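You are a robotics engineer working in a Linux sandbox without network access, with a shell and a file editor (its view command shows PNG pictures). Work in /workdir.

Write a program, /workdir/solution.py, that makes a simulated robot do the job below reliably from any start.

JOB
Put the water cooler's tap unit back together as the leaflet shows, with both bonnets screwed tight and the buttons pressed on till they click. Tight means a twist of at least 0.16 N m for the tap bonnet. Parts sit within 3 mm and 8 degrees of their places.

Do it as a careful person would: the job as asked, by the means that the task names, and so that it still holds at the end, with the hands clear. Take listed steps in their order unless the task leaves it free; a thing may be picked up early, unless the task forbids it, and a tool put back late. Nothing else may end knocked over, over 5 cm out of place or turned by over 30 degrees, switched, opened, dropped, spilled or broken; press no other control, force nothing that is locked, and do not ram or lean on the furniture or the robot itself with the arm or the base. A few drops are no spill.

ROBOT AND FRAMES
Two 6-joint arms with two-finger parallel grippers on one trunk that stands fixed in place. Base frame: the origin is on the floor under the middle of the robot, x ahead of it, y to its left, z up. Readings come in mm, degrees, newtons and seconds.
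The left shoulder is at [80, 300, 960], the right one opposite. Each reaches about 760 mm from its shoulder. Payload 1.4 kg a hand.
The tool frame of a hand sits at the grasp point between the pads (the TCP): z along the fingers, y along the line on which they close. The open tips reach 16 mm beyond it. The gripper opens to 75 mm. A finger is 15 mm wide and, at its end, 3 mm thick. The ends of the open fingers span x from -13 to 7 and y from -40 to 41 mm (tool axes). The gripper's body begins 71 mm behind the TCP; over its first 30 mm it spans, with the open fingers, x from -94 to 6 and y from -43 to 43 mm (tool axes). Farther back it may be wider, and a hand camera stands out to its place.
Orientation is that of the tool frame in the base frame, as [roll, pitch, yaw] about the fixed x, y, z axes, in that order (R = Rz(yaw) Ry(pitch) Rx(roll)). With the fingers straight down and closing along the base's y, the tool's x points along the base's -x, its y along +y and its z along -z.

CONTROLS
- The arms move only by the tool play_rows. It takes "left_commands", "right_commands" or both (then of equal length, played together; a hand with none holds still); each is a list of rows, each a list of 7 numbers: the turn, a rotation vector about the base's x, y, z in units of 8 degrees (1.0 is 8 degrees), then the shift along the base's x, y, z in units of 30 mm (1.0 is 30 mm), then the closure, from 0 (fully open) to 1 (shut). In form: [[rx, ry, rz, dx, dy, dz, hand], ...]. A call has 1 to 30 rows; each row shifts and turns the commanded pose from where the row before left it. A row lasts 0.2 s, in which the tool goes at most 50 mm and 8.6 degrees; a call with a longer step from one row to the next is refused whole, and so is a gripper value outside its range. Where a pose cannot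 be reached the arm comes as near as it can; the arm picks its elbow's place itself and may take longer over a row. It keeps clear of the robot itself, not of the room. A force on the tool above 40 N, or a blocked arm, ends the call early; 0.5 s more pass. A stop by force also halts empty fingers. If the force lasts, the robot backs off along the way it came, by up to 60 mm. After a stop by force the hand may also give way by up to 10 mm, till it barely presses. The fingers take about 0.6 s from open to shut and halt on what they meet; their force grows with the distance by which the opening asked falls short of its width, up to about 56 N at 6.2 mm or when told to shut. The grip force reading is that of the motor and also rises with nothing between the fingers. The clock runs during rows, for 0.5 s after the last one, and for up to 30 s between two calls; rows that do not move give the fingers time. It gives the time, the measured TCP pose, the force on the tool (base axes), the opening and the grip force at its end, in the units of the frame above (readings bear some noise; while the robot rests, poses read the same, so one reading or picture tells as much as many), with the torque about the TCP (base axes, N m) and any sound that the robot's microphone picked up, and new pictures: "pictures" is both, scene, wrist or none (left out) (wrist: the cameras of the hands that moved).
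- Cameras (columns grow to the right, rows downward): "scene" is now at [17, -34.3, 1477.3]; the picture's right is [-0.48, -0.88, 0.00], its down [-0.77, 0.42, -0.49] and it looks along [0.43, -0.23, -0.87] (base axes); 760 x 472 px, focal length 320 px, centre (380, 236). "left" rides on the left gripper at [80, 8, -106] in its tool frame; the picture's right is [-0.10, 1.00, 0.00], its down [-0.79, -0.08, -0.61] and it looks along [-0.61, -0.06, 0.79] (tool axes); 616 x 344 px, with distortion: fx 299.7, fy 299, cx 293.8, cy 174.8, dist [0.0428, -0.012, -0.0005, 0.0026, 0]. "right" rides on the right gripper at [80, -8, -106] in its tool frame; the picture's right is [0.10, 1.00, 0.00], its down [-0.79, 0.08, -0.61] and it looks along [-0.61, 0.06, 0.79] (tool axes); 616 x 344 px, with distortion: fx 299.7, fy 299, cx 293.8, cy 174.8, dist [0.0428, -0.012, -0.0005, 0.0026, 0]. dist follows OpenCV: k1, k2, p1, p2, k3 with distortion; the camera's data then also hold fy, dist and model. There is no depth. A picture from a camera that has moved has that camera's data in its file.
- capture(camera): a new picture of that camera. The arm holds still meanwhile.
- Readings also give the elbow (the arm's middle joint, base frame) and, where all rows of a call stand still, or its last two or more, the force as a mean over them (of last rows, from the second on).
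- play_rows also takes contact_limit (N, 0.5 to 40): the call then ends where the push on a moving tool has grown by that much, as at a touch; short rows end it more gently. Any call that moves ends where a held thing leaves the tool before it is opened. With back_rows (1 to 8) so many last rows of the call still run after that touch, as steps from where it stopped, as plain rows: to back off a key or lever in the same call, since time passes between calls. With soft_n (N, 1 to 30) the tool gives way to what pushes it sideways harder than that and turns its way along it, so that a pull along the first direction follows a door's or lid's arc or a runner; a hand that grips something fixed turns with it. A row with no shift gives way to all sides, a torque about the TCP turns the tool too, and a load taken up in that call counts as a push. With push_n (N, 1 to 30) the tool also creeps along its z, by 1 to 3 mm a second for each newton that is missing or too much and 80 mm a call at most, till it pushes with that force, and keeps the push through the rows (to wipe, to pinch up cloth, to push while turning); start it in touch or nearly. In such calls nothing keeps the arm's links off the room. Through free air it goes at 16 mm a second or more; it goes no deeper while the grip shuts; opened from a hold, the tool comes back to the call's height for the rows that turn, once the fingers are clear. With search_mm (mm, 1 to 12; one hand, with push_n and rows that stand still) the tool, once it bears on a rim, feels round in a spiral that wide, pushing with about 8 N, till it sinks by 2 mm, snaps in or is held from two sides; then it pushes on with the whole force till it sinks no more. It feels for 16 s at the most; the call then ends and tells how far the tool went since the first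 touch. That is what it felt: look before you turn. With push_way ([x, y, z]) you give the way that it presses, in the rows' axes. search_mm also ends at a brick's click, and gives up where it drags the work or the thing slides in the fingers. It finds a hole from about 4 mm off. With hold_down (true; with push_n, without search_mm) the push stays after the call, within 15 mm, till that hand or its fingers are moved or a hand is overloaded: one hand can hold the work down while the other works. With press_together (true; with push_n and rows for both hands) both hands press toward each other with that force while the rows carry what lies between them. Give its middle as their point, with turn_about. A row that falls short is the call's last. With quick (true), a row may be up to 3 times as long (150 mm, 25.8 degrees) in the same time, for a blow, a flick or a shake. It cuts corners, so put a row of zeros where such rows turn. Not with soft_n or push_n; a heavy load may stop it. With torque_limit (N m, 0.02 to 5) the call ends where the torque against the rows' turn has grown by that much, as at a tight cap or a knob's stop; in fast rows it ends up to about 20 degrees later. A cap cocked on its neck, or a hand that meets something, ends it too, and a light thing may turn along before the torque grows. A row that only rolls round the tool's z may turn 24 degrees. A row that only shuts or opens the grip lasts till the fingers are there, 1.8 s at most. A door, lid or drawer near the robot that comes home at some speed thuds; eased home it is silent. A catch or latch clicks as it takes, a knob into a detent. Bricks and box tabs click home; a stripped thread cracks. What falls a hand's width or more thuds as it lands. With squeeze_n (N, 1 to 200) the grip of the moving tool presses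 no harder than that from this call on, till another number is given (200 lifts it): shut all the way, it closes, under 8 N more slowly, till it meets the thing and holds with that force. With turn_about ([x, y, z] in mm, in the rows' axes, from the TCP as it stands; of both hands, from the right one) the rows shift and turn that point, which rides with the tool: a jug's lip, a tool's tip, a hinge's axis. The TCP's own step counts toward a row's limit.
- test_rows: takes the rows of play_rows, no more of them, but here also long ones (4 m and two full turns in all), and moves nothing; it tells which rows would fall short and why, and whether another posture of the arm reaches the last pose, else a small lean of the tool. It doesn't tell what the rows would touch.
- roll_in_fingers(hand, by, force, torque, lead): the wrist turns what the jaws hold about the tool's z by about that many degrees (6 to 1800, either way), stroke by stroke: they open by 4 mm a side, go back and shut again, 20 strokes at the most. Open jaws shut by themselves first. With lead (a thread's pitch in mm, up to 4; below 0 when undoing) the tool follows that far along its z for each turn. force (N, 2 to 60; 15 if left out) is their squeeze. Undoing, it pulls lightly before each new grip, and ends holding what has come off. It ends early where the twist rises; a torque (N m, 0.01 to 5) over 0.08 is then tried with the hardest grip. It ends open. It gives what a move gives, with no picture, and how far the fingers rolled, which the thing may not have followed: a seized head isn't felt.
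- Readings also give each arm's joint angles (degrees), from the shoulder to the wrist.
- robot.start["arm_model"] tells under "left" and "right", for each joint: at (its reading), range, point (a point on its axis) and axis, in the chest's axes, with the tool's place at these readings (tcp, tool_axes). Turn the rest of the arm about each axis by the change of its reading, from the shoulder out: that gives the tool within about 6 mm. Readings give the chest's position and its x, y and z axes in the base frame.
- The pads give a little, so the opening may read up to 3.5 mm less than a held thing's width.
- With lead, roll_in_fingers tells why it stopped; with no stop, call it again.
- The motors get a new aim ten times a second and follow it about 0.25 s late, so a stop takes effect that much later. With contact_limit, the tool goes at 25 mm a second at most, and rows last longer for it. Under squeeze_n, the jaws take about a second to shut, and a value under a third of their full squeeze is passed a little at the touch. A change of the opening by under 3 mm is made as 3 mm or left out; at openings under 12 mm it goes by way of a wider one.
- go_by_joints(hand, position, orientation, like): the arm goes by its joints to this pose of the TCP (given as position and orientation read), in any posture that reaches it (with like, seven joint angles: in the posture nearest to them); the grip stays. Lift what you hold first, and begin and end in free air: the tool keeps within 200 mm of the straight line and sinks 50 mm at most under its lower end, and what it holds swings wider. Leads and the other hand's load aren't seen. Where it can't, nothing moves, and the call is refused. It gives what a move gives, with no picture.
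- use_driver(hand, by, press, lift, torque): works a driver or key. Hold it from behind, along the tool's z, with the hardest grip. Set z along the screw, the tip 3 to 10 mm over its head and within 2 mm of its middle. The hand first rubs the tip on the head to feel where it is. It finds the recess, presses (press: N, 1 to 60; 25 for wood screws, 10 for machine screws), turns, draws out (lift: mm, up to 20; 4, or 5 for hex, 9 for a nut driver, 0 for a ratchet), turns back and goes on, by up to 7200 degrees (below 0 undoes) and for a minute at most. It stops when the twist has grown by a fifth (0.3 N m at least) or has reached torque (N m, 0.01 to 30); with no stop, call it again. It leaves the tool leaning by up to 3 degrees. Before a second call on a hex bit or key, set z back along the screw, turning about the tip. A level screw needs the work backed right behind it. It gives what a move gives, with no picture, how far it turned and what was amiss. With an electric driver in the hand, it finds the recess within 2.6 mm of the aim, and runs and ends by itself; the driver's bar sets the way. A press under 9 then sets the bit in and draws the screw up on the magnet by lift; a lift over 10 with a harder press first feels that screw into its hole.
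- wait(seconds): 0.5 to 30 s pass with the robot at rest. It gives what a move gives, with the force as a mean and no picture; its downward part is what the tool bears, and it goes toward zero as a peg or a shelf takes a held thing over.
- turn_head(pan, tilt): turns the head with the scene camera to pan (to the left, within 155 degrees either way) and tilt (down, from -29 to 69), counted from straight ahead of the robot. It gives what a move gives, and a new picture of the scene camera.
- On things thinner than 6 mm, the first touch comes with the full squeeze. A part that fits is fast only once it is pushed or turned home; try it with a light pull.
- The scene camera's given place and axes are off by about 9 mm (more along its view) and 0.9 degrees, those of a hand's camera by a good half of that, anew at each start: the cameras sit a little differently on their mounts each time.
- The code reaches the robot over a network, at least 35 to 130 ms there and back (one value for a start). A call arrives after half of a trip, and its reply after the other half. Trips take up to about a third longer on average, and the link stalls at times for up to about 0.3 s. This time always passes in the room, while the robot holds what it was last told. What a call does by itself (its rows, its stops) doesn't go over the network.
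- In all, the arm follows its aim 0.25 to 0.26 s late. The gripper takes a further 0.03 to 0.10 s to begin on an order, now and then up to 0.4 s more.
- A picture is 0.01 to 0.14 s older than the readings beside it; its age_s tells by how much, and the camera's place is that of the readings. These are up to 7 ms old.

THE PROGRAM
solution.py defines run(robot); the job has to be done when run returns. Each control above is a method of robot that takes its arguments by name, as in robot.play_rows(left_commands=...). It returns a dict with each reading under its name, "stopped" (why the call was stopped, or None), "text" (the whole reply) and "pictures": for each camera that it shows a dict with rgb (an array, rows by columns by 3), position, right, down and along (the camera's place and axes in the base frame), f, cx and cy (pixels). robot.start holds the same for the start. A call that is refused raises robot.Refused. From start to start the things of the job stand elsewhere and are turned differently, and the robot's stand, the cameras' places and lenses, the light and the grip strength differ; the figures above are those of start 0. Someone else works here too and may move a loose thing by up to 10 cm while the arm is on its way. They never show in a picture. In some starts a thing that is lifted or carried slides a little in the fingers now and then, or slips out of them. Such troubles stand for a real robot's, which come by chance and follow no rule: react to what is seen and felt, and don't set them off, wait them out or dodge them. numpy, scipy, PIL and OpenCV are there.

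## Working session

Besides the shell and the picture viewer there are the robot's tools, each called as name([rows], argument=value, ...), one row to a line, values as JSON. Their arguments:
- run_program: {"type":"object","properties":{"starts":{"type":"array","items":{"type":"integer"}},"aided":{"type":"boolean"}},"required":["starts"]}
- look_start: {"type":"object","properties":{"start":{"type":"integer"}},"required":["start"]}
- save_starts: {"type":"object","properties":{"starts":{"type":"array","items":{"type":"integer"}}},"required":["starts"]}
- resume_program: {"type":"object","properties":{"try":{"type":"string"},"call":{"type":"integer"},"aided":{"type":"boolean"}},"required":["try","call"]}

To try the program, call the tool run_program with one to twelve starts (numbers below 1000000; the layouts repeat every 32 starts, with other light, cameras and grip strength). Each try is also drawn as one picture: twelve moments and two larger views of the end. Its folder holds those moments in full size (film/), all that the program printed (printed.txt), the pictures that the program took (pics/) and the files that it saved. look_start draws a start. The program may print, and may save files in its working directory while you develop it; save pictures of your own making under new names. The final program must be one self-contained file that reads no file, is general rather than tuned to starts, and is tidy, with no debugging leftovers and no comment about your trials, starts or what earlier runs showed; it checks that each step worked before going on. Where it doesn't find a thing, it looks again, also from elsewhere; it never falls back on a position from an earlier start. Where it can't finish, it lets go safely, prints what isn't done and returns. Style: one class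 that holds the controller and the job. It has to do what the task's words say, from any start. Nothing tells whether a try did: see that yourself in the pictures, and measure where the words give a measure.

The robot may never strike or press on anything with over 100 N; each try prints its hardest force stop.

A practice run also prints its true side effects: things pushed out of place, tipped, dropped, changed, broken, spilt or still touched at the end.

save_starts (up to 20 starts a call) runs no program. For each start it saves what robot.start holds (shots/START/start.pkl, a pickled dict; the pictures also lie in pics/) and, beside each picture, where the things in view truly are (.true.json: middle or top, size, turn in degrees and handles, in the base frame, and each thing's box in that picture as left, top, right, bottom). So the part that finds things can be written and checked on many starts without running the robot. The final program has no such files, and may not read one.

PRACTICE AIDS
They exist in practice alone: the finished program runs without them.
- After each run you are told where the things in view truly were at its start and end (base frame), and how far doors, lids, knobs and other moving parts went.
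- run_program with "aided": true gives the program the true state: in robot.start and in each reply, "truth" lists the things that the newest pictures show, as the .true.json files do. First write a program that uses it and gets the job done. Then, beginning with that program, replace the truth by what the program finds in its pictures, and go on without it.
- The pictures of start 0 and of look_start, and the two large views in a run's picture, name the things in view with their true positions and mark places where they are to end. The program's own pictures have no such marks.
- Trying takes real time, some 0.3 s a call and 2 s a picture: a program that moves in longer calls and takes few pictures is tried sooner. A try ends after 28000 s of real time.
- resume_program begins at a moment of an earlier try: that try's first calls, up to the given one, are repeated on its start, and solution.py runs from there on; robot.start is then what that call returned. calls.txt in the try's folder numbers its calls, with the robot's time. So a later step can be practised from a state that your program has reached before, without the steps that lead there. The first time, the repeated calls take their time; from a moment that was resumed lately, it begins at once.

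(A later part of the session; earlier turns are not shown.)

View /tmp/a.png

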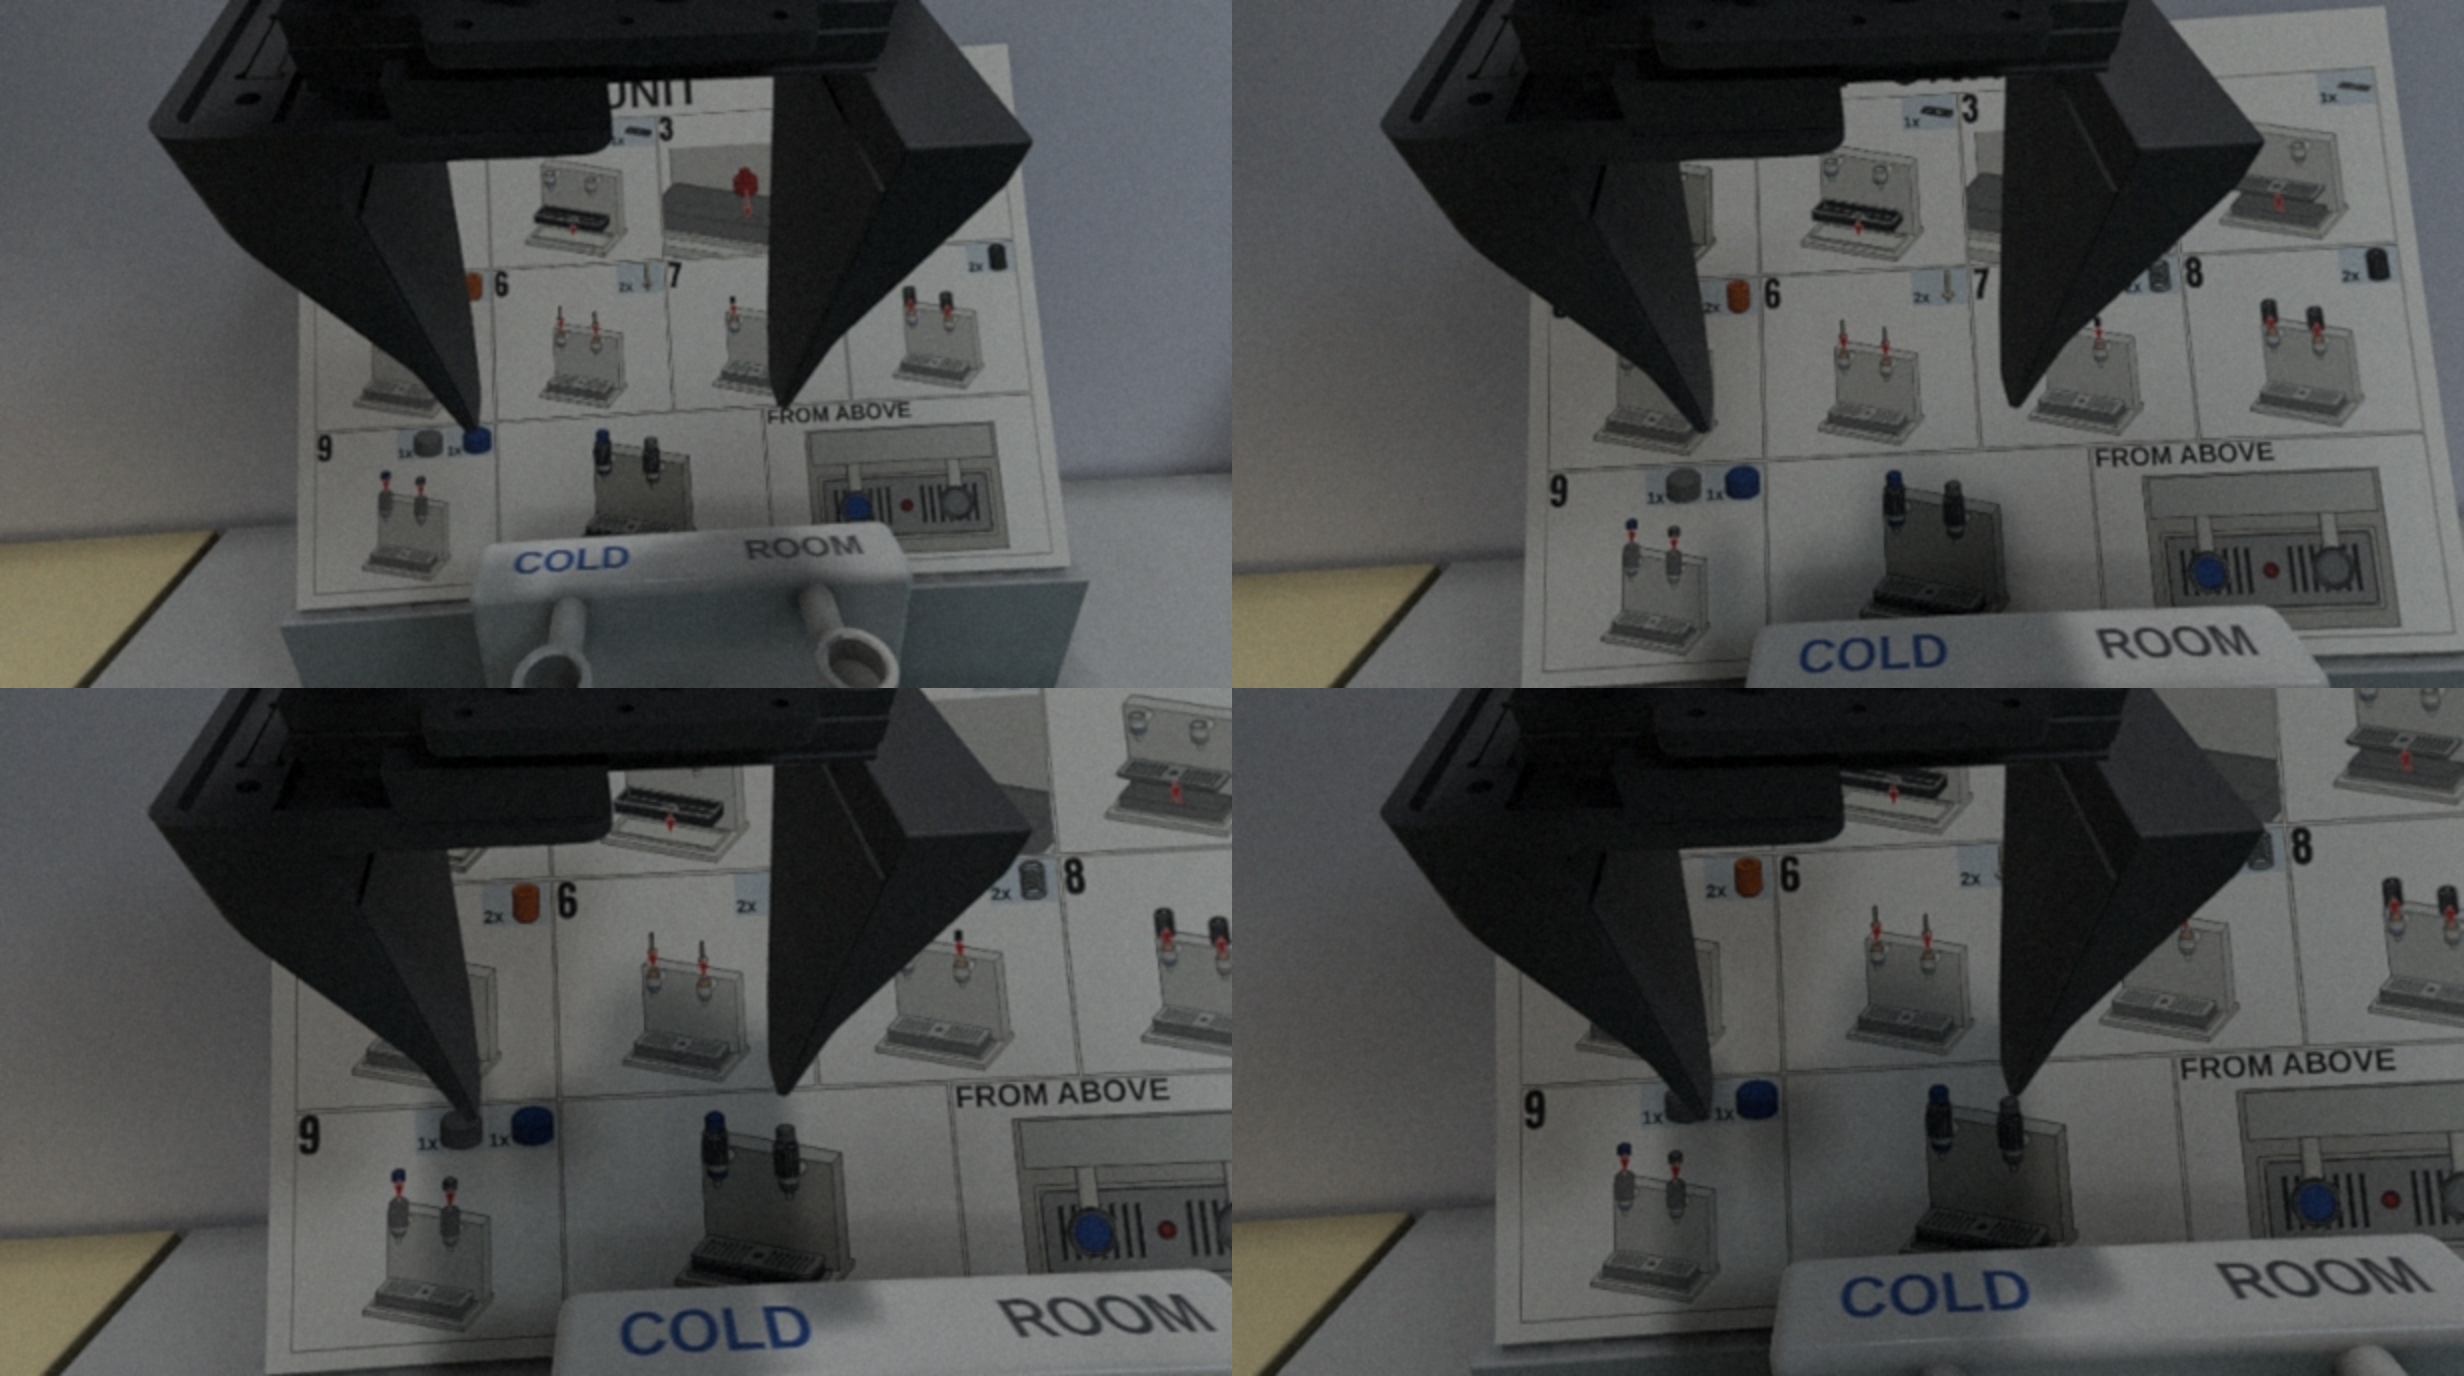

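View /tmp/b.png

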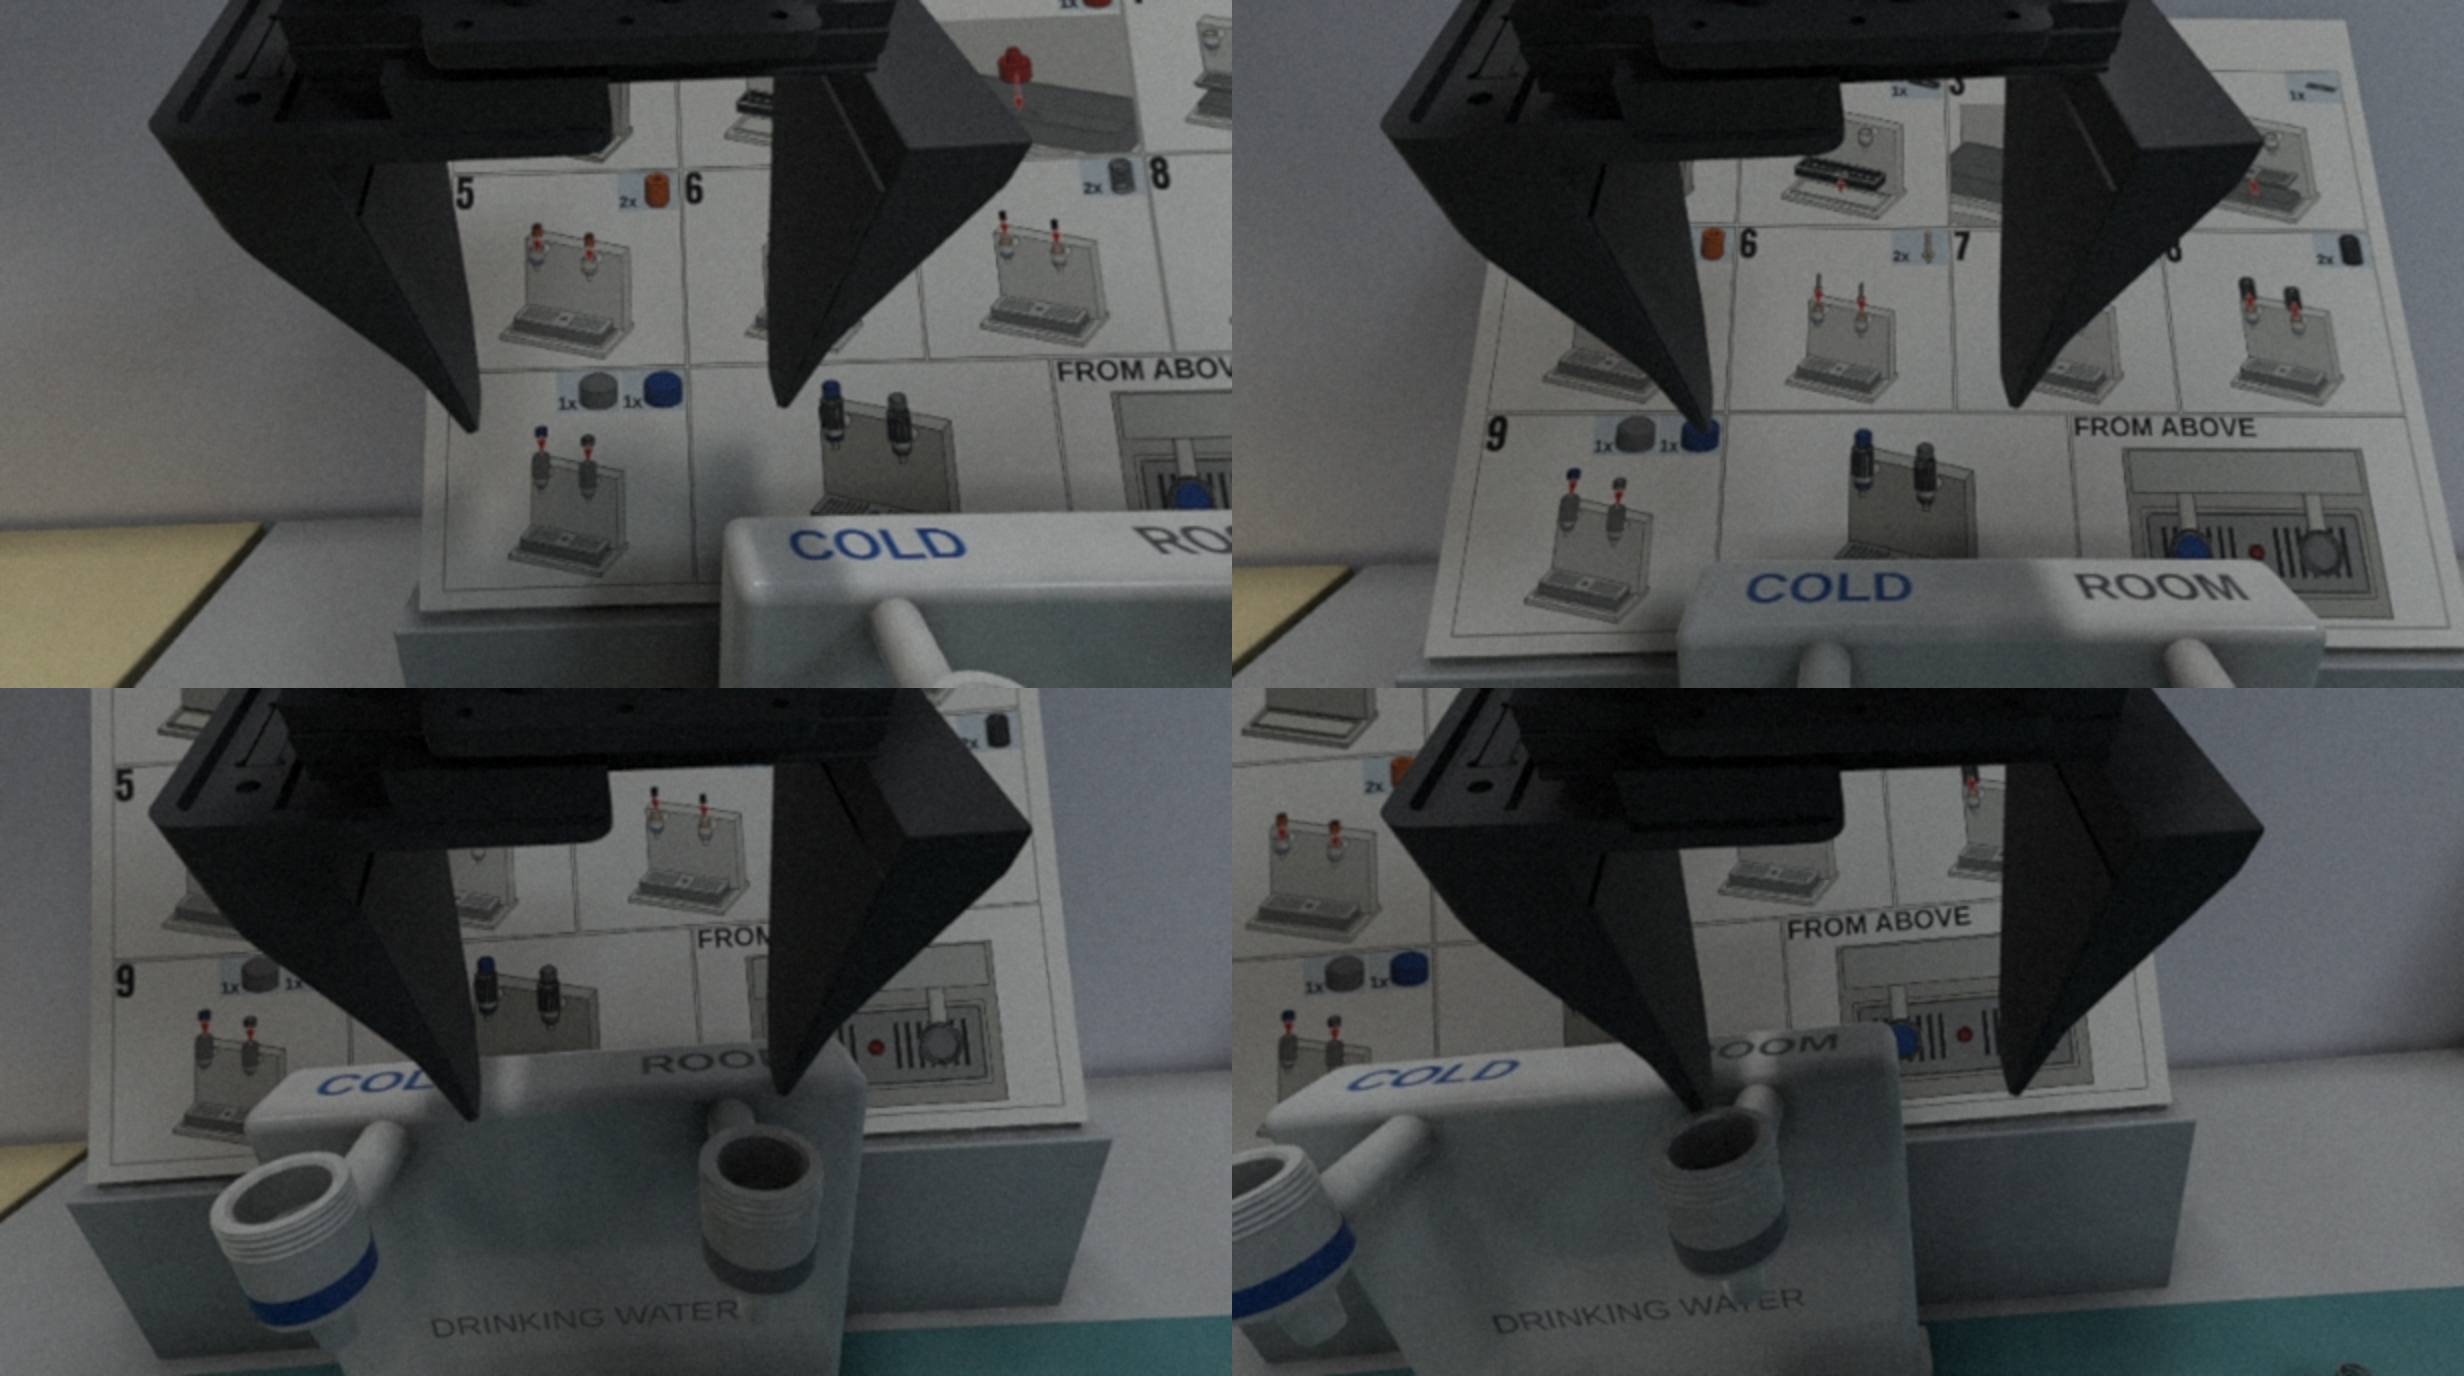

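```bash
cd /workdir && cat > dev/kin.py <<'E'
import numpy as np
from scipy.spatial.transform import Rotation as Rot
np.set_printoptions(precision=2,suppress=True,linewidth=200)
DOWN=np.array([[-1.,0,0],[0,1,0],[0,0,-1]])
def rot(ax,deg): return Rot.from_euler(ax,deg,degrees=True).as_matrix()
def rv(v): return Rot.from_rotvec(v).as_matrix()
def axrot(a,t):
    x,y,z=a; c=np.cos(t); s=np.sin(t); C=1-c
    return np.array([[c+x*x*C,x*y*C-z*s,x*z*C+y*s],[y*x*C+z*s,c+y*y*C,y*z*C-x*s],[z*x*C-y*s,z*y*C+x*s,c+z*z*C]])
J=[0,1,3,4,5,6]
class Arm:
    def __init__(s,start,h):
        m=start['arm_model'][h]; c=np.array(start['chest position']); A=np.array(start['chest axes']).T
        s.at=np.array(m['at'])[J]; s.rng=np.array(m['range'])[J]
        s.pt=np.array(m['point'])[J]@A.T+c; s.ax=np.array(m['axis'])[J]@A.T; s.ax/=np.linalg.norm(s.ax,axis=1)[:,None]
        s.tcp=A@np.array(m['tcp'])+c; T=A@np.array(m['tool_axes']).T; u,_,v=np.linalg.svd(T); s.R0=u@v
    def fk(s,q,full=False):
        R=np.eye(3); t=np.zeros(3); P=[];X=[]
        for i in range(6):
            P.append(R@s.pt[i]+t); X.append(R@s.ax[i])
            Ri=axrot(s.ax[i],np.radians(q[i]-s.at[i])); t=R@(s.pt[i]-Ri@s.pt[i])+t; R=R@Ri
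        p=R@s.tcp+t; R=R@s.R0
        return (p,R,np.array(P),np.array(X)) if full else (p,R)
    def jac(s,q):
        p,R,P,X=s.fk(q,True)
        return np.vstack([np.cross(X,p-P).T,X.T])
    def ik(s,p,R,q0=None,it=40):
        q=np.array(s.seed(p) if q0 is None else q0,float)
        for _ in range(it):
            p1,R1,P,X=s.fk(q,True)
            e=np.r_[p-p1,200*Rot.from_matrix(R@R1.T).as_rotvec()]
            if np.abs(e).max()<0.02: break
            Jm=np.vstack([np.cross(X,p1-P).T,200*X.T])
            d=np.degrees(np.linalg.solve(Jm.T@Jm+25*np.eye(6),Jm.T@e))
            q+=d*min(1,25/np.abs(d).max())
            q[2]=max(q[2],15)
        return q,np.linalg.norm(e)
    def seed(s,p):
        d=p-s.pt[0]; az=np.degrees(np.arctan2(d[1],d[0]))*np.sign(s.ax[0][2])
        return np.array([az,40,80,40,90,0.])
    def margin(s,q):
        lo=s.rng[:,0].copy(); lo[2]=18
        return np.minimum(q-lo,s.rng[:,1]-q)
E
cat > /tmp/t.py <<'E'
import sys; sys.path.insert(0,'dev')
from kin import *
import pickle
st=pickle.load(open('shots/1/start.pkl','rb'))
A={h:Arm(st,h) for h in('left','right')}
for t,r in pickle.load(open('runs/004_start1/log.pkl','rb')):
    if 'left_position' not in r: continue
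    q=np.array(r['left_joint angles'])[J]; p,R=A['left'].fk(q)
    Rm=Rot.from_euler('xyz',r['left_orientation'],degrees=True).as_matrix()
    print(q,p-r['left_position'],Rot.from_matrix(R@Rm.T).as_rotvec(degrees=True))
a=A['left']
for z in (750,780,860,920,950,980,1020):
  for tilt in (0,10,20,30,45,60,90):
    ok=[]
    for r_ in range(150,800,10):
        q,e=a.ik(np.array([60+r_,300,z]),rot('y',-tilt)@DOWN)
        if e<0.5 and a.margin(q).min()>2: ok.append(r_)
    print(z,tilt,(min(ok),max(ok)) if ok else None,end=' | ')
  print()
E
python3 /tmp/t.py; grep -A14 "== 0 " all_starts.txt >/dev/null; python3 - <<'E'
import re,numpy as np
txt=open('/workdir/all_starts.txt').read().split('== ')[1:]
import collections
for b in txt:
    L=b.split('\n'); s=int(L[0].split()[0])
    P=[(l[3:l.index('[')-1],eval(l[l.index('['):l.index(']')+1])) for l in L[1:] if l]
    g=[p for n,p in P if n=='drip grille'][0]
    ux=round((g[0]+175-10)/50)*50+10; uy=round((g[1]+105-30)/50)*50+30
    rs=[min(np.hypot(p[0]-60,p[1]-300),np.hypot(p[0]-60,p[1]+300)) for n,p in P if 'unit' not in n]
    rel=np.array([[p[0]-ux,p[1]-uy] for n,p in P if 'unit' not in n])
    print(s,len(rs),'unit',ux,uy,'r min/max',int(min(rs)),int(max(rs)),'rel',rel.min(0),rel.max(0))
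E
```

```text
[10.   5.7 88.1 85.9 89.6 10. ] [ 0.38 -0.18  0.12] [-0.05 -0.02  0.  ]
[ 29.1  31.6  50.   71.4 103.9  25.4] [-0.09  0.18 -0.24] [ 0.    0.08 -0.02]
[ 22.2  48.2  18.2  80.6 101.3  19.5] [-0.   -0.11  0.23] [-0.06 -0.02 -0.1 ]
[ 22.1  47.5  19.9  78.6 101.3  19.5] [0.05 0.08 0.31] [-0.06  0.06 -0.01]
[ 22.1  47.8  20.   78.2 101.3  19.5] [0.08 0.04 0.46] [-0.05 -0.04 -0.01]
[ 22.3  48.8  19.1  78.8 101.3  19.5] [ 0.11  0.11 -0.14] [-0.02  0.    0.01]
[11.4 48.2 38.8 70.4 96.6  9.6] [ 0.26 -0.26 -0.18] [-0.07  0.04 -0.03]
[18.  55.4 18.  75.2 98.6 15.4] [ 0.35  0.25 -0.28] [ 0.05 -0.02  0.06]
[18.2 56.4 19.7 75.9 98.7 15.6] [-0.33  0.11  0.65] [-0.04 -0.01 -0.09]
[18.7 57.9 17.4 77.3 99.  16.1] [ 0.12  0.17 -0.06] [-0.02 -0.02 -0.01]
[13.  25.2 83.2 42.3 96.8 11.5] [-0.29 -0.17  0.1 ] [ 0.03 -0.    0.04]
[ 22.7  28.5  75.9  44.  100.5  19.6] [-0.03 -0.09  0.17] [-0.02  0.03 -0.03]
[ 31.7  42.   57.5  55.6 105.1  28.4] [ 0.57  0.05 -0.47] [-0.01  0.04  0.02]
[ 38.   61.9  17.9  73.8 107.9  33.9] [0.23 0.32 0.39] [-0.01 -0.   -0.  ]
750 0 (150, 490) | 750 10 (150, 530) | 750 20 (150, 570) | 750 30 (200, 610) | 750 45 (260, 670) | 750 60 (340, 710) | 750 90 (600, 740) | 
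780 0 (150, 480) | 780 10 (150, 520) | 780 20 (150, 570) | 780 30 (190, 610) | 780 45 (260, 670) | 780 60 (300, 720) | 780 90 (580, 750) | 
860 0 (150, 470) | 860 10 (150, 510) | 860 20 (150, 550) | 860 30 (150, 600) | 860 45 (150, 660) | 860 60 (280, 710) | 860 90 (530, 770) | 
920 0 (150, 430) | 920 10 (150, 490) | 920 20 (150, 530) | 920 30 (150, 580) | 920 45 (150, 640) | 920 60 (180, 700) | 920 90 (440, 770) | 
950 0 (150, 410) | 950 10 (150, 470) | 950 20 (150, 520) | 950 30 (150, 560) | 950 45 (150, 630) | 950 60 (160, 690) | 950 90 (350, 770) | 
980 0 (150, 370) | 980 10 (150, 440) | 980 20 (150, 500) | 980 30 (150, 550) | 980 45 (150, 620) | 980 60 (150, 680) | 980 90 (330, 770) | 
1020 0 (170, 280) | 1020 10 (150, 400) | 1020 20 (150, 470) | 1020 30 (150, 520) | 1020 45 (150, 600) | 1020 60 (150, 670) | 1020 90 (240, 760) | 
0 13 unit 610 -120 r min/max 314 649 rel [-238. -265.] [ 42. 319.]
1 13 unit 510 80 r min/max 270 626 rel [-186. -380.] [161. 344.]
2 13 unit 610 -20 r min/max 404 631 rel [-176. -278.] [ 61. 323.]
3 13 unit 610 -20 r min/max 308 631 rel [-242. -274.] [ 81. 298.]
4 13 unit 610 -20 r min/max 399 696 rel [-238. -342.] [142. 316.]
5 13 unit 410 -20 r min/max 247 530 rel [-175. -391.] [179. 346.]
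6 13 unit 510 80 r min/max 268 509 rel [-184. -331.] [ 57. 369.]
7 13 unit 410 -20 r min/max 199 467 rel [-202. -365.] [116. 322.]
8 13 unit 510 -20 r min/max 279 515 rel [-209. -313.] [ 64. 326.]
9 13 unit 510 -70 r min/max 234 527 rel [-217. -393.] [ 40. 252.]
10 12 unit 410 -20 r min/max 160 452 rel [-199. -349.] [ 94. 257.]
11 13 unit 510 -70 r min/max 236 554 rel [-214. -284.] [102. 353.]
12 13 unit 460 -20 r min/max 189 499 rel [-238. -384.] [ 99. 310.]
13 13 unit 410 30 r min/max 172 451 rel [-179. -397.] [ 97. 329.]
14 13 unit 560 -20 r min/max 329 536 rel [-241. -342.] [ 36. 329.]
15 13 unit 560 30 r min/max 299 638 rel [-203. -356.] [135. 342.]
16 13 unit 560 -20 r min/max 346 560 rel [-214. -404.] [ 56. 337.]
17 13 unit 410 -20 r min/max 137 371 rel [-214. -301.] [  2. 320.]
18 12 unit 560 -120 r min/max 333 590 rel [-175. -412.] [ 40. 275.]
19 13 unit 410 -20 r min/max 224 410 rel [-175. -368.] [ 56. 336.]
20 13 unit 460 80 r min/max 198 472 rel [-231. -373.] [ 51. 317.]
21 13 unit 560 -120 r min/max 333 601 rel [-175. -411.] [ 54. 351.]
22 13 unit 410 -20 r min/max 141 495 rel [-224. -306.] [145. 310.]
23 12 unit 510 -20 r min/max 252 531 rel [-198. -271.] [ 81. 295.]
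24 13 unit 510 30 r min/max 255 554 rel [-197. -320.] [104. 315.]
25 13 unit 560 30 r min/max 280 570 rel [-246. -317.] [ 60. 282.]
26 13 unit 410 -20 r min/max 229 449 rel [-197. -391.] [ 93. 253.]
27 13 unit 460 30 r min/max 233 572 rel [-213. -341.] [169. 336.]
28 13 unit 410 30 r min/max 202 413 rel [-175. -326.] [ 60. 362.]
29 13 unit 510 80 r min/max 248 576 rel [-203. -389.] [124. 343.]
30 13 unit 560 30 r min/max 339 556 rel [-175. -394.] [ 52. 336.]
31 13 unit 560 -120 r min/max 301 575 rel [-236. -370.] [ 66. 237.]
```

```bash
cd /workdir && cat > dev/base1.py <<'E'
import pickle
CAM={'left':np.array([80,8,-106.]),'right':np.array([80,-8,-106.])}
CAMR={'left':np.array([[-.10,1,0],[-.79,-.08,-.61],[-.61,-.06,.79]]),'right':np.array([[.10,1,0],[-.79,.08,-.61],[-.61,.06,.79]])}
def toolR(az,tilt,roll=0,side=0): return rot('z',az)@rot('y',-tilt)@rot('x',side)@DOWN@rot('z',roll)
class B:
    def __init__(s,robot):
        s.r=robot; s.last=dict(robot.start); s.grip={'left':0.,'right':0.}; s.log=[]
        s.arm={h:Arm(robot.start,h) for h in s.grip}
        s.cmd={h:s.pose(h) for h in s.grip}; s.quiet=False
    def pose(s,h):
        return np.array(s.last[h+'_position'],float), Rot.from_euler('xyz',s.last[h+'_orientation'],degrees=True).as_matrix()
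    def q(s,h): return np.array(s.last[h+'_joint angles'])[J]
    def keep(s,res,tag=''):
        s.last={**s.last,**res}; s.log.append((tag,{**s.last,'pictures':res.get('pictures',{}),'cmd':dict(s.cmd)})); return res
    def rows(s,h,rows,tag='',**k):
        p,R=s.cmd[h]
        for r in rows: p=p+30*np.array(r[3:6]); R=rv(np.radians(8*np.array(r[:3])))@R
        s.cmd[h]=(p,R)
        res=s.keep(s.r.play_rows(**{h+'_commands':[[float(v) for v in r] for r in rows]},**k),tag)
        if 'out of reach' in res['text'] or res['stopped']:
            print('   !!',res['stopped'],[l for l in res['text'].split('\n') if 'reach' in l])
        return res
    def rel(s,h,d,w=(0,0,0),step=35,n=None,hold=0,**k):
        d=np.array(d,float); w=np.array(w,float)
        n=n or int(max(1,np.ceil(np.linalg.norm(d)/step),np.ceil(np.linalg.norm(w)/7.5)))
        return s.rows(h,[list(w/8/n)+list(d/30/n)+[s.grip[h]]]*n+[[0]*6+[s.grip[h]]]*hold,**k)
    def go(s,h,p,R,**k):
        p0,R0=s.cmd[h]
        res=s.rel(h,np.array(p)-p0,Rot.from_matrix(R@R0.T).as_rotvec(degrees=True),**k)
        p1,R1=s.pose(h)
        if not s.quiet: print('go',h,k.get('tag',''),np.array(p),'err',p1-p,Rot.from_matrix(R1@R.T).as_rotvec(degrees=True),res[h+'_force'],res['time_s'])
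        return res
    def goj(s,h,p,R,**k):
        a=s.arm[h]; q0,_=a.ik(*s.cmd[h],s.q(h)); q1,e=a.ik(np.array(p,float),R)
        if e>.5 or a.margin(q1).min()<3: print('unreachable',h,k.get('tag'),p,q1,e); return None
        n=int(max(1,np.ceil(np.abs(q1-q0).max()/5)))
        while True:
            P=[s.cmd[h]]+[a.fk(q0+(q1-q0)*(i+1)/n) for i in range(n-1)]+[(np.array(p,float),R)]
            rows=[list(Rot.from_matrix(b[1]@c[1].T).as_rotvec(degrees=True)/8)+list((b[0]-c[0])/30)+[s.grip[h]] for c,b in zip(P,P[1:])]
            A=np.array(rows)
            if np.linalg.norm(A[:,:3],axis=1).max()<1 and np.linalg.norm(A[:,3:6],axis=1).max()<1.3: break
            n+=1
        rows+=[[0]*6+[s.grip[h]]]*2
        while len(rows)>30: s.rows(h,rows[:28]); rows=rows[28:]
        res=s.rows(h,rows,**k)
        p1,R1=s.pose(h)
        if not s.quiet: print('goj',h,k.get('tag',''),np.array(p),'err',p1-p,Rot.from_matrix(R1@R.T).as_rotvec(degrees=True),res[h+'_force'],res['time_s'])
        return res
    def az(s,h,p): 
        d=np.array(p)-s.arm[h].pt[0]; return np.degrees(np.arctan2(d[1],d[0]))
    def lookpose(s,h,pt,d,R,v=-0.2,u=0):
        ray=R@(CAMR[h].T@np.array([u,v,1.])); ray/=np.linalg.norm(ray)
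        return np.array(pt)-ray*d-R@CAM[h]
    def look(s,h,pt,d,R,v=-0.2,u=0,tag='',zmin=0):
        p=s.lookpose(h,pt,d,R,v,u)
        if p[2]<zmin: print('too low',tag,p); return
        return s.goj(h,p,R,pictures='wrist',tag=tag)
    def save(s,name='log.pkl'): pickle.dump(s.log,open(name,'wb'))
E
cat dev/kin.py dev/base1.py > solution.py; cat >> solution.py <<'E'
def run(robot):
    b=B(robot)
    T=robot.start['truth']; print(type(T),T)
    U=np.array([410,30,740.])
    for h,sg in (('left',1),('right',-1)):
        b.goj(h,[250,sg*420,1000],toolR(0,10))
    b.keep(robot.capture(camera='scene'),'scene')
    for h,sg in (('left',1),('right',-1)):
        az=b.az(h,U)
        for a,t,r,d,z in [(az,0,0,330,80),(az,-10,0,330,80),(0,10,0,330,80),(az,25,0,330,100),(az,40,0,300,130),(az-sg*25,25,0,330,100),(az-sg*50,20,0,330,100),(az,30,sg*60,330,100),(az,30,-sg*60,330,100)]:
            b.look(h,U+[0,0,z],d,toolR(a,t,r),tag='unit',zmin=900)
        for a,t,r,d in [(az,0,0,200),(az,20,0,190),(az,40,0,190),(az-sg*30,30,0,190),(0,30,0,190)]:
            b.look(h,U+[-20,sg*55,170],d,toolR(a,t,r),tag='tap',zmin=930)
        b.goj(h,[230,sg*200,980],toolR(0,20))
        for a,t,r,d in [(az,10,0,230),(az,30,0,230),(0,20,0,230),(az-sg*30,20,0,230)]:
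            b.look(h,U+[-20,sg*55,15],d,toolR(a,t,r),tag='base',zmin=790)
        b.goj(h,[230,sg*200,900],toolR(0,20))
        b.goj(h,[250,sg*420,1000],toolR(0,10))
    b.save()
E
grep -A16 "== 13 " all_starts.txt
```

```text
== 13 [287.6, 171.1, 1025.5] [263.3, -66.6, 1024.7] [6.4, 64.4]
   blue tap button [412.0, 292.0, 748.0] [26.0, 26.0, 17.0] -41.0 0 [740.0, 757.0] {}
   cooler tap unit [410.0, 30.0, 829.0] [200.0, 130.0, 178.0] -90.0 0 [740.0, 918.0] {}
   drip float [331.0, -118.0, 752.0] [22.0, 22.0, 24.0] 54.0 0 [740.0, 764.0] {}
   drip grille [235.0, -75.0, 755.0] [170.0, 58.0, 9.0] -90.0 0 [750.0, 759.0] {}
   drip pan [231.0, 274.0, 752.0] [170.0, 58.0, 24.0] -85.0 0 [740.0, 764.0] {}
   grey tap button [265.0, -206.0, 748.0] [26.0, 26.0, 17.0] -19.0 0 [740.0, 757.0] {}
   tap bonnet [270.0, 88.0, 757.0] [35.0, 35.0, 46.0] -161.0 90 [740.0, 775.0] {}
   tap bonnet [507.0, -367.0, 757.0] [35.0, 35.0, 46.0] 96.0 90 [740.0, 775.0] {}
   tap plunger [318.0, -293.0, 766.0] [17.0, 17.0, 53.0] 20.0 0 [740.0, 793.0] {}
   tap plunger [340.0, 359.0, 766.0] [17.0, 17.0, 53.0] -88.0 0 [740.0, 793.0] {}
   tap seal [294.0, 161.0, 751.0] [18.0, 18.0, 22.0] 107.0 0 [740.0, 762.0] {}
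   tap seal [384.0, -110.0, 751.0] [18.0, 18.0, 22.0] -95.0 0 [740.0, 762.0] {}
   tap spring [313.0, 201.0, 748.0] [13.0, 13.0, 17.0] 58.0 0 [740.0, 757.0] {}
   tap spring [331.0, -203.0, 748.0] [13.0, 13.0, 17.0] -22.0 0 [740.0, 757.0] {}
   tap unit leaflet [594.0, 30.0, 973.0] [420.0, 193.0, 265.0] -90.0 0 [840.0, 1105.0] {}
== 14 [258.3, 84.9, 1026.5] [259.1, -468.9, 1024.3] [-1.3, 49.4]
```

run_program(starts=[13], aided=true)

```text
start 13: the program ran to its end; ended at 125 s after 39 calls; force stops 0; side effects: none; picture: runs/005_start13/film.png
truly, at the start (base frame, mm): tap seal middle [294.0, 161.0, 751.0], turned 107.0 degrees; tap plunger middle [340.0, 359.0, 766.0], turned -88.0 degrees; tap spring middle [313.0, 201.0, 748.0], turned 58.0 degrees; tap seal middle [384.0, -110.0, 751.0], turned -95.0 degrees; tap plunger middle [318.0, -293.0, 766.0], turned 20.0 degrees; tap spring middle [331.0, -203.0, 748.0], turned -22.0 degrees; drip pan middle [231.0, 274.0, 752.0], turned -85.0 degrees; drip float middle [331.0, -118.0, 752.0], turned 54.0 degrees; drip grille middle [235.0, -75.0, 755.0], turned -90.0 degrees; tap bonnet middle [270.0, 88.0, 757.0], turned -161.0 degrees; blue tap button middle [412.0, 292.0, 748.0], turned -41.0 degrees; tap bonnet middle [507.0, -367.0, 757.0], turned 96.0 degrees; grey tap button middle [265.0, -206.0, 748.0], turned -19.0 degrees; cooler tap unit middle [410.0, 30.0, 829.0], turned -90.0 degrees; tap unit leaflet middle [594.0, 30.0, 973.0], turned -90.0 degrees
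truly, at the end (base frame, mm): tap seal middle [294.0, 161.0, 751.0], turned 107.0 degrees; tap plunger middle [340.0, 359.0, 766.0], turned -88.0 degrees; tap seal middle [384.0, -110.0, 751.0], turned -95.0 degrees; tap plunger middle [318.0, -293.0, 766.0], turned 20.0 degrees; tap spring middle [331.0, -203.0, 748.0], turned -22.0 degrees; drip pan middle [231.0, 274.0, 752.0], turned -85.0 degrees; drip float middle [331.0, -118.0, 752.0], turned 54.0 degrees; drip grille middle [235.0, -75.0, 755.0], turned -90.0 degrees; tap bonnet middle [270.0, 88.0, 757.0], turned -161.0 degrees; blue tap button middle [412.0, 292.0, 748.0], turned -41.0 degrees; tap bonnet middle [507.0, -367.0, 757.0], turned 96.0 degrees; grey tap button middle [265.0, -206.0, 748.0], turned -19.0 degrees; cup tube middle [258.0, -465.0, 805.0], turned -90.0 degrees; cup tube middle [402.0, -465.0, 805.0], turned -90.0 degrees; yellow plug middle [239.0, 527.0, 745.0], turned -90.0 degrees; yellow plug middle [239.0, 623.0, 745.0], turned -90.0 degrees
.47  0.58] [-0.19 -0.2  -0.17] [0.2, -0.6, 0.2] 53.4
goj left base [370.92 136.49 841.32] err [-4.12  1.91  1.08] [0.57 0.44 0.69] [-2.5, 0.9, 0.2] 57.6
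goj left  [230 200 900] err [ 2.8 -2.7  0.6] [-0.28 -0.3  -0.1 ] [1.2, 0.9, 0.9] 61.6
goj left  [ 250  420 1000] err [-1.5 -2.4 -1.6] [ 0.39 -0.2  -0.03] [-1.0, -0.7, -0.4] 65.1
unreachable right unit [ 365.99  -20.12 1009.4 ] [ 42.56 124.49  15.   549.04  90.01  -0.79] 460.2644913336004
unreachable right unit [ 390.65    3.14 1018.06] [ 42.66 143.98  40.   567.41  90.14  -0.69] 659.7398428985823
goj right unit [311.71  23.75 994.99] err [-1.91 -0.05  1.71] [0.3  0.1  0.45] [-1.1, -0.8, -0.5] 69.5
goj right unit [312.3  -70.79 983.59] err [ 1.    0.39 -0.89] [-0.54  0.31 -0.22] [0.3, 0.6, 0.3] 72.7
goj right unit [307.83 -73.23 960.39] err [ 0.27 -0.47 -1.09] [-0.47  0.38 -0.2 ] [0.8, 0.9, 0.6] 74.7
goj right unit [ 364.05 -102.63  983.59] err [-0.05  0.63 -0.09] [ 0.03 -0.21 -0.13] [-0.5, -0.1, -0.6] 77.0
goj right unit [423.65 -96.6  995.27] err [-0.55  0.7   2.23] [-0.08 -0.38 -0.18] [-1.6, 0.2, -0.5] 79.4
goj right unit [365.24 -95.61 990.13] err [ 0.66 -0.89 -2.73] [-0.23  0.5  -0.03] [0.9, 0.3, 0.8] 82.4
goj right unit [279.48 -18.4  984.72] err [ 1.62  0.7  -0.62] [-0.11  0.44  0.03] [0.4, -0.1, 0.5] 88.5
unreachable right tap [384.09 -31.46 983.03] [ 40.02  59.72  15.   107.24  90.    -3.32] 10.209281109915711
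goj right tap [371.27 -42.96 968.75] err [-1.67  1.26  1.65] [ 0.27 -0.43 -0.27] [-0.9, -0.6, -0.4] 92.3
goj right tap [357.79 -55.68 956.33] err [-0.19  0.48 -2.03] [-0.27  0.29 -0.14] [0.3, 1.3, 0.6] 94.7
goj right tap [379.95 -59.32 963.35] err [-1.25  0.02  1.05] [ 0.05 -0.19 -0.14] [-0.9, 0.3, -0.4] 97.1
goj right tap [354.24 -25.21 963.35] err [ 0.06 -0.59  1.35] [ 0.26 -0.    0.15] [-0.3, -1.0, -0.2] 101.4
goj right  [ 230 -200  980] err [1.9 3.  1.9] [ 0.09 -0.5  -0.37] [0.0, 0.7, 0.5] 104.2
goj right base [362.93 -53.21 849.54] err [-0.93 -3.69  6.56] [-0.58 -0.68 -1.2 ] [-2.1, -1.7, 2.9] 107.6
goj right base [341.12 -73.78 830.48] err [-0.52  0.98 -2.08] [-0.34  0.23  0.01] [0.3, 0.6, -0.1] 110.2
goj right base [335.13 -26.93 841.32] err [ 0.07 -0.07  2.28] [ 0.28 -0.2   0.1 ] [0.1, -0.5, -0.3] 113.1
goj right base [376.12 -78.12 841.32] err [-1.72 -0.58 -0.62] [-0.81  0.44 -0.37] [-1.3, -0.2, 0.5] 117.5
goj right  [ 230 -200  900] err [2.6 3.  1.6] [ 0.47 -0.2   0.47] [0.5, 0.2, 0.0] 121.3
goj right  [ 250 -420 1000] err [-0.8  1.8 -0.2] [-0.3   0.1  -0.35] [-0.4, 0.5, -0.7] 124.8
```

```bash
cd /workdir && cat > dev/mont.py <<'E'
import sys,pickle,cv2,numpy as np
def load(run):
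    out=[]
    for i,(t,r) in enumerate(pickle.load(open(run+'/log.pkl','rb'))):
        for c,p in r.get('pictures',{}).items(): out.append((i,t,c,p,r))
    return out
def mont(ims,path,cols=3,sc=1,labels=None):
    ims=[cv2.resize(i,None,fx=sc,fy=sc,interpolation=cv2.INTER_CUBIC) if sc!=1 else i for i in ims]
    h=max(i.shape[0] for i in ims); w=max(i.shape[1] for i in ims)
    rows=-(-len(ims)//cols); W=np.zeros((rows*h,cols*w,3),np.uint8)
    for k,i in enumerate(ims):
        y,x=k//cols*h,k%cols*w; W[y:y+i.shape[0],x:x+i.shape[1]]=i
        if labels: cv2.putText(W,str(labels[k]),(x+4,y+16),0,0.5,(255,255,0),1)
    cv2.imwrite(path,W[...,::-1])
def bright(im,g=None):
    g=g or 235/max(60,np.percentile(im,99)); return np.clip(im*float(g),0,255).astype(np.uint8)
if __name__=='__main__':
    L=load(sys.argv[1]); sel=[int(a) for a in sys.argv[2].split(',')] if ',' in sys.argv[2] else range(*[int(a) for a in sys.argv[2].split(':')])
    sel=[k for k in sel if k<len(L)]
    cols=int(sys.argv[3]) if len(sys.argv)>3 else 3; sc=float(sys.argv[4]) if len(sys.argv)>4 else 1
    print(len(L))
    mont([bright(L[k][3]['rgb'] if L[k][2]=='scene' else L[k][3]['rgb'][::-1,::-1]) for k in sel],'/tmp/a.png',cols,sc,[f'{k} {L[k][1]} {L[k][2]}' for k in sel])
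E
python3 dev/mont.py runs/005_start13 1:16 3
```

```text
31
```

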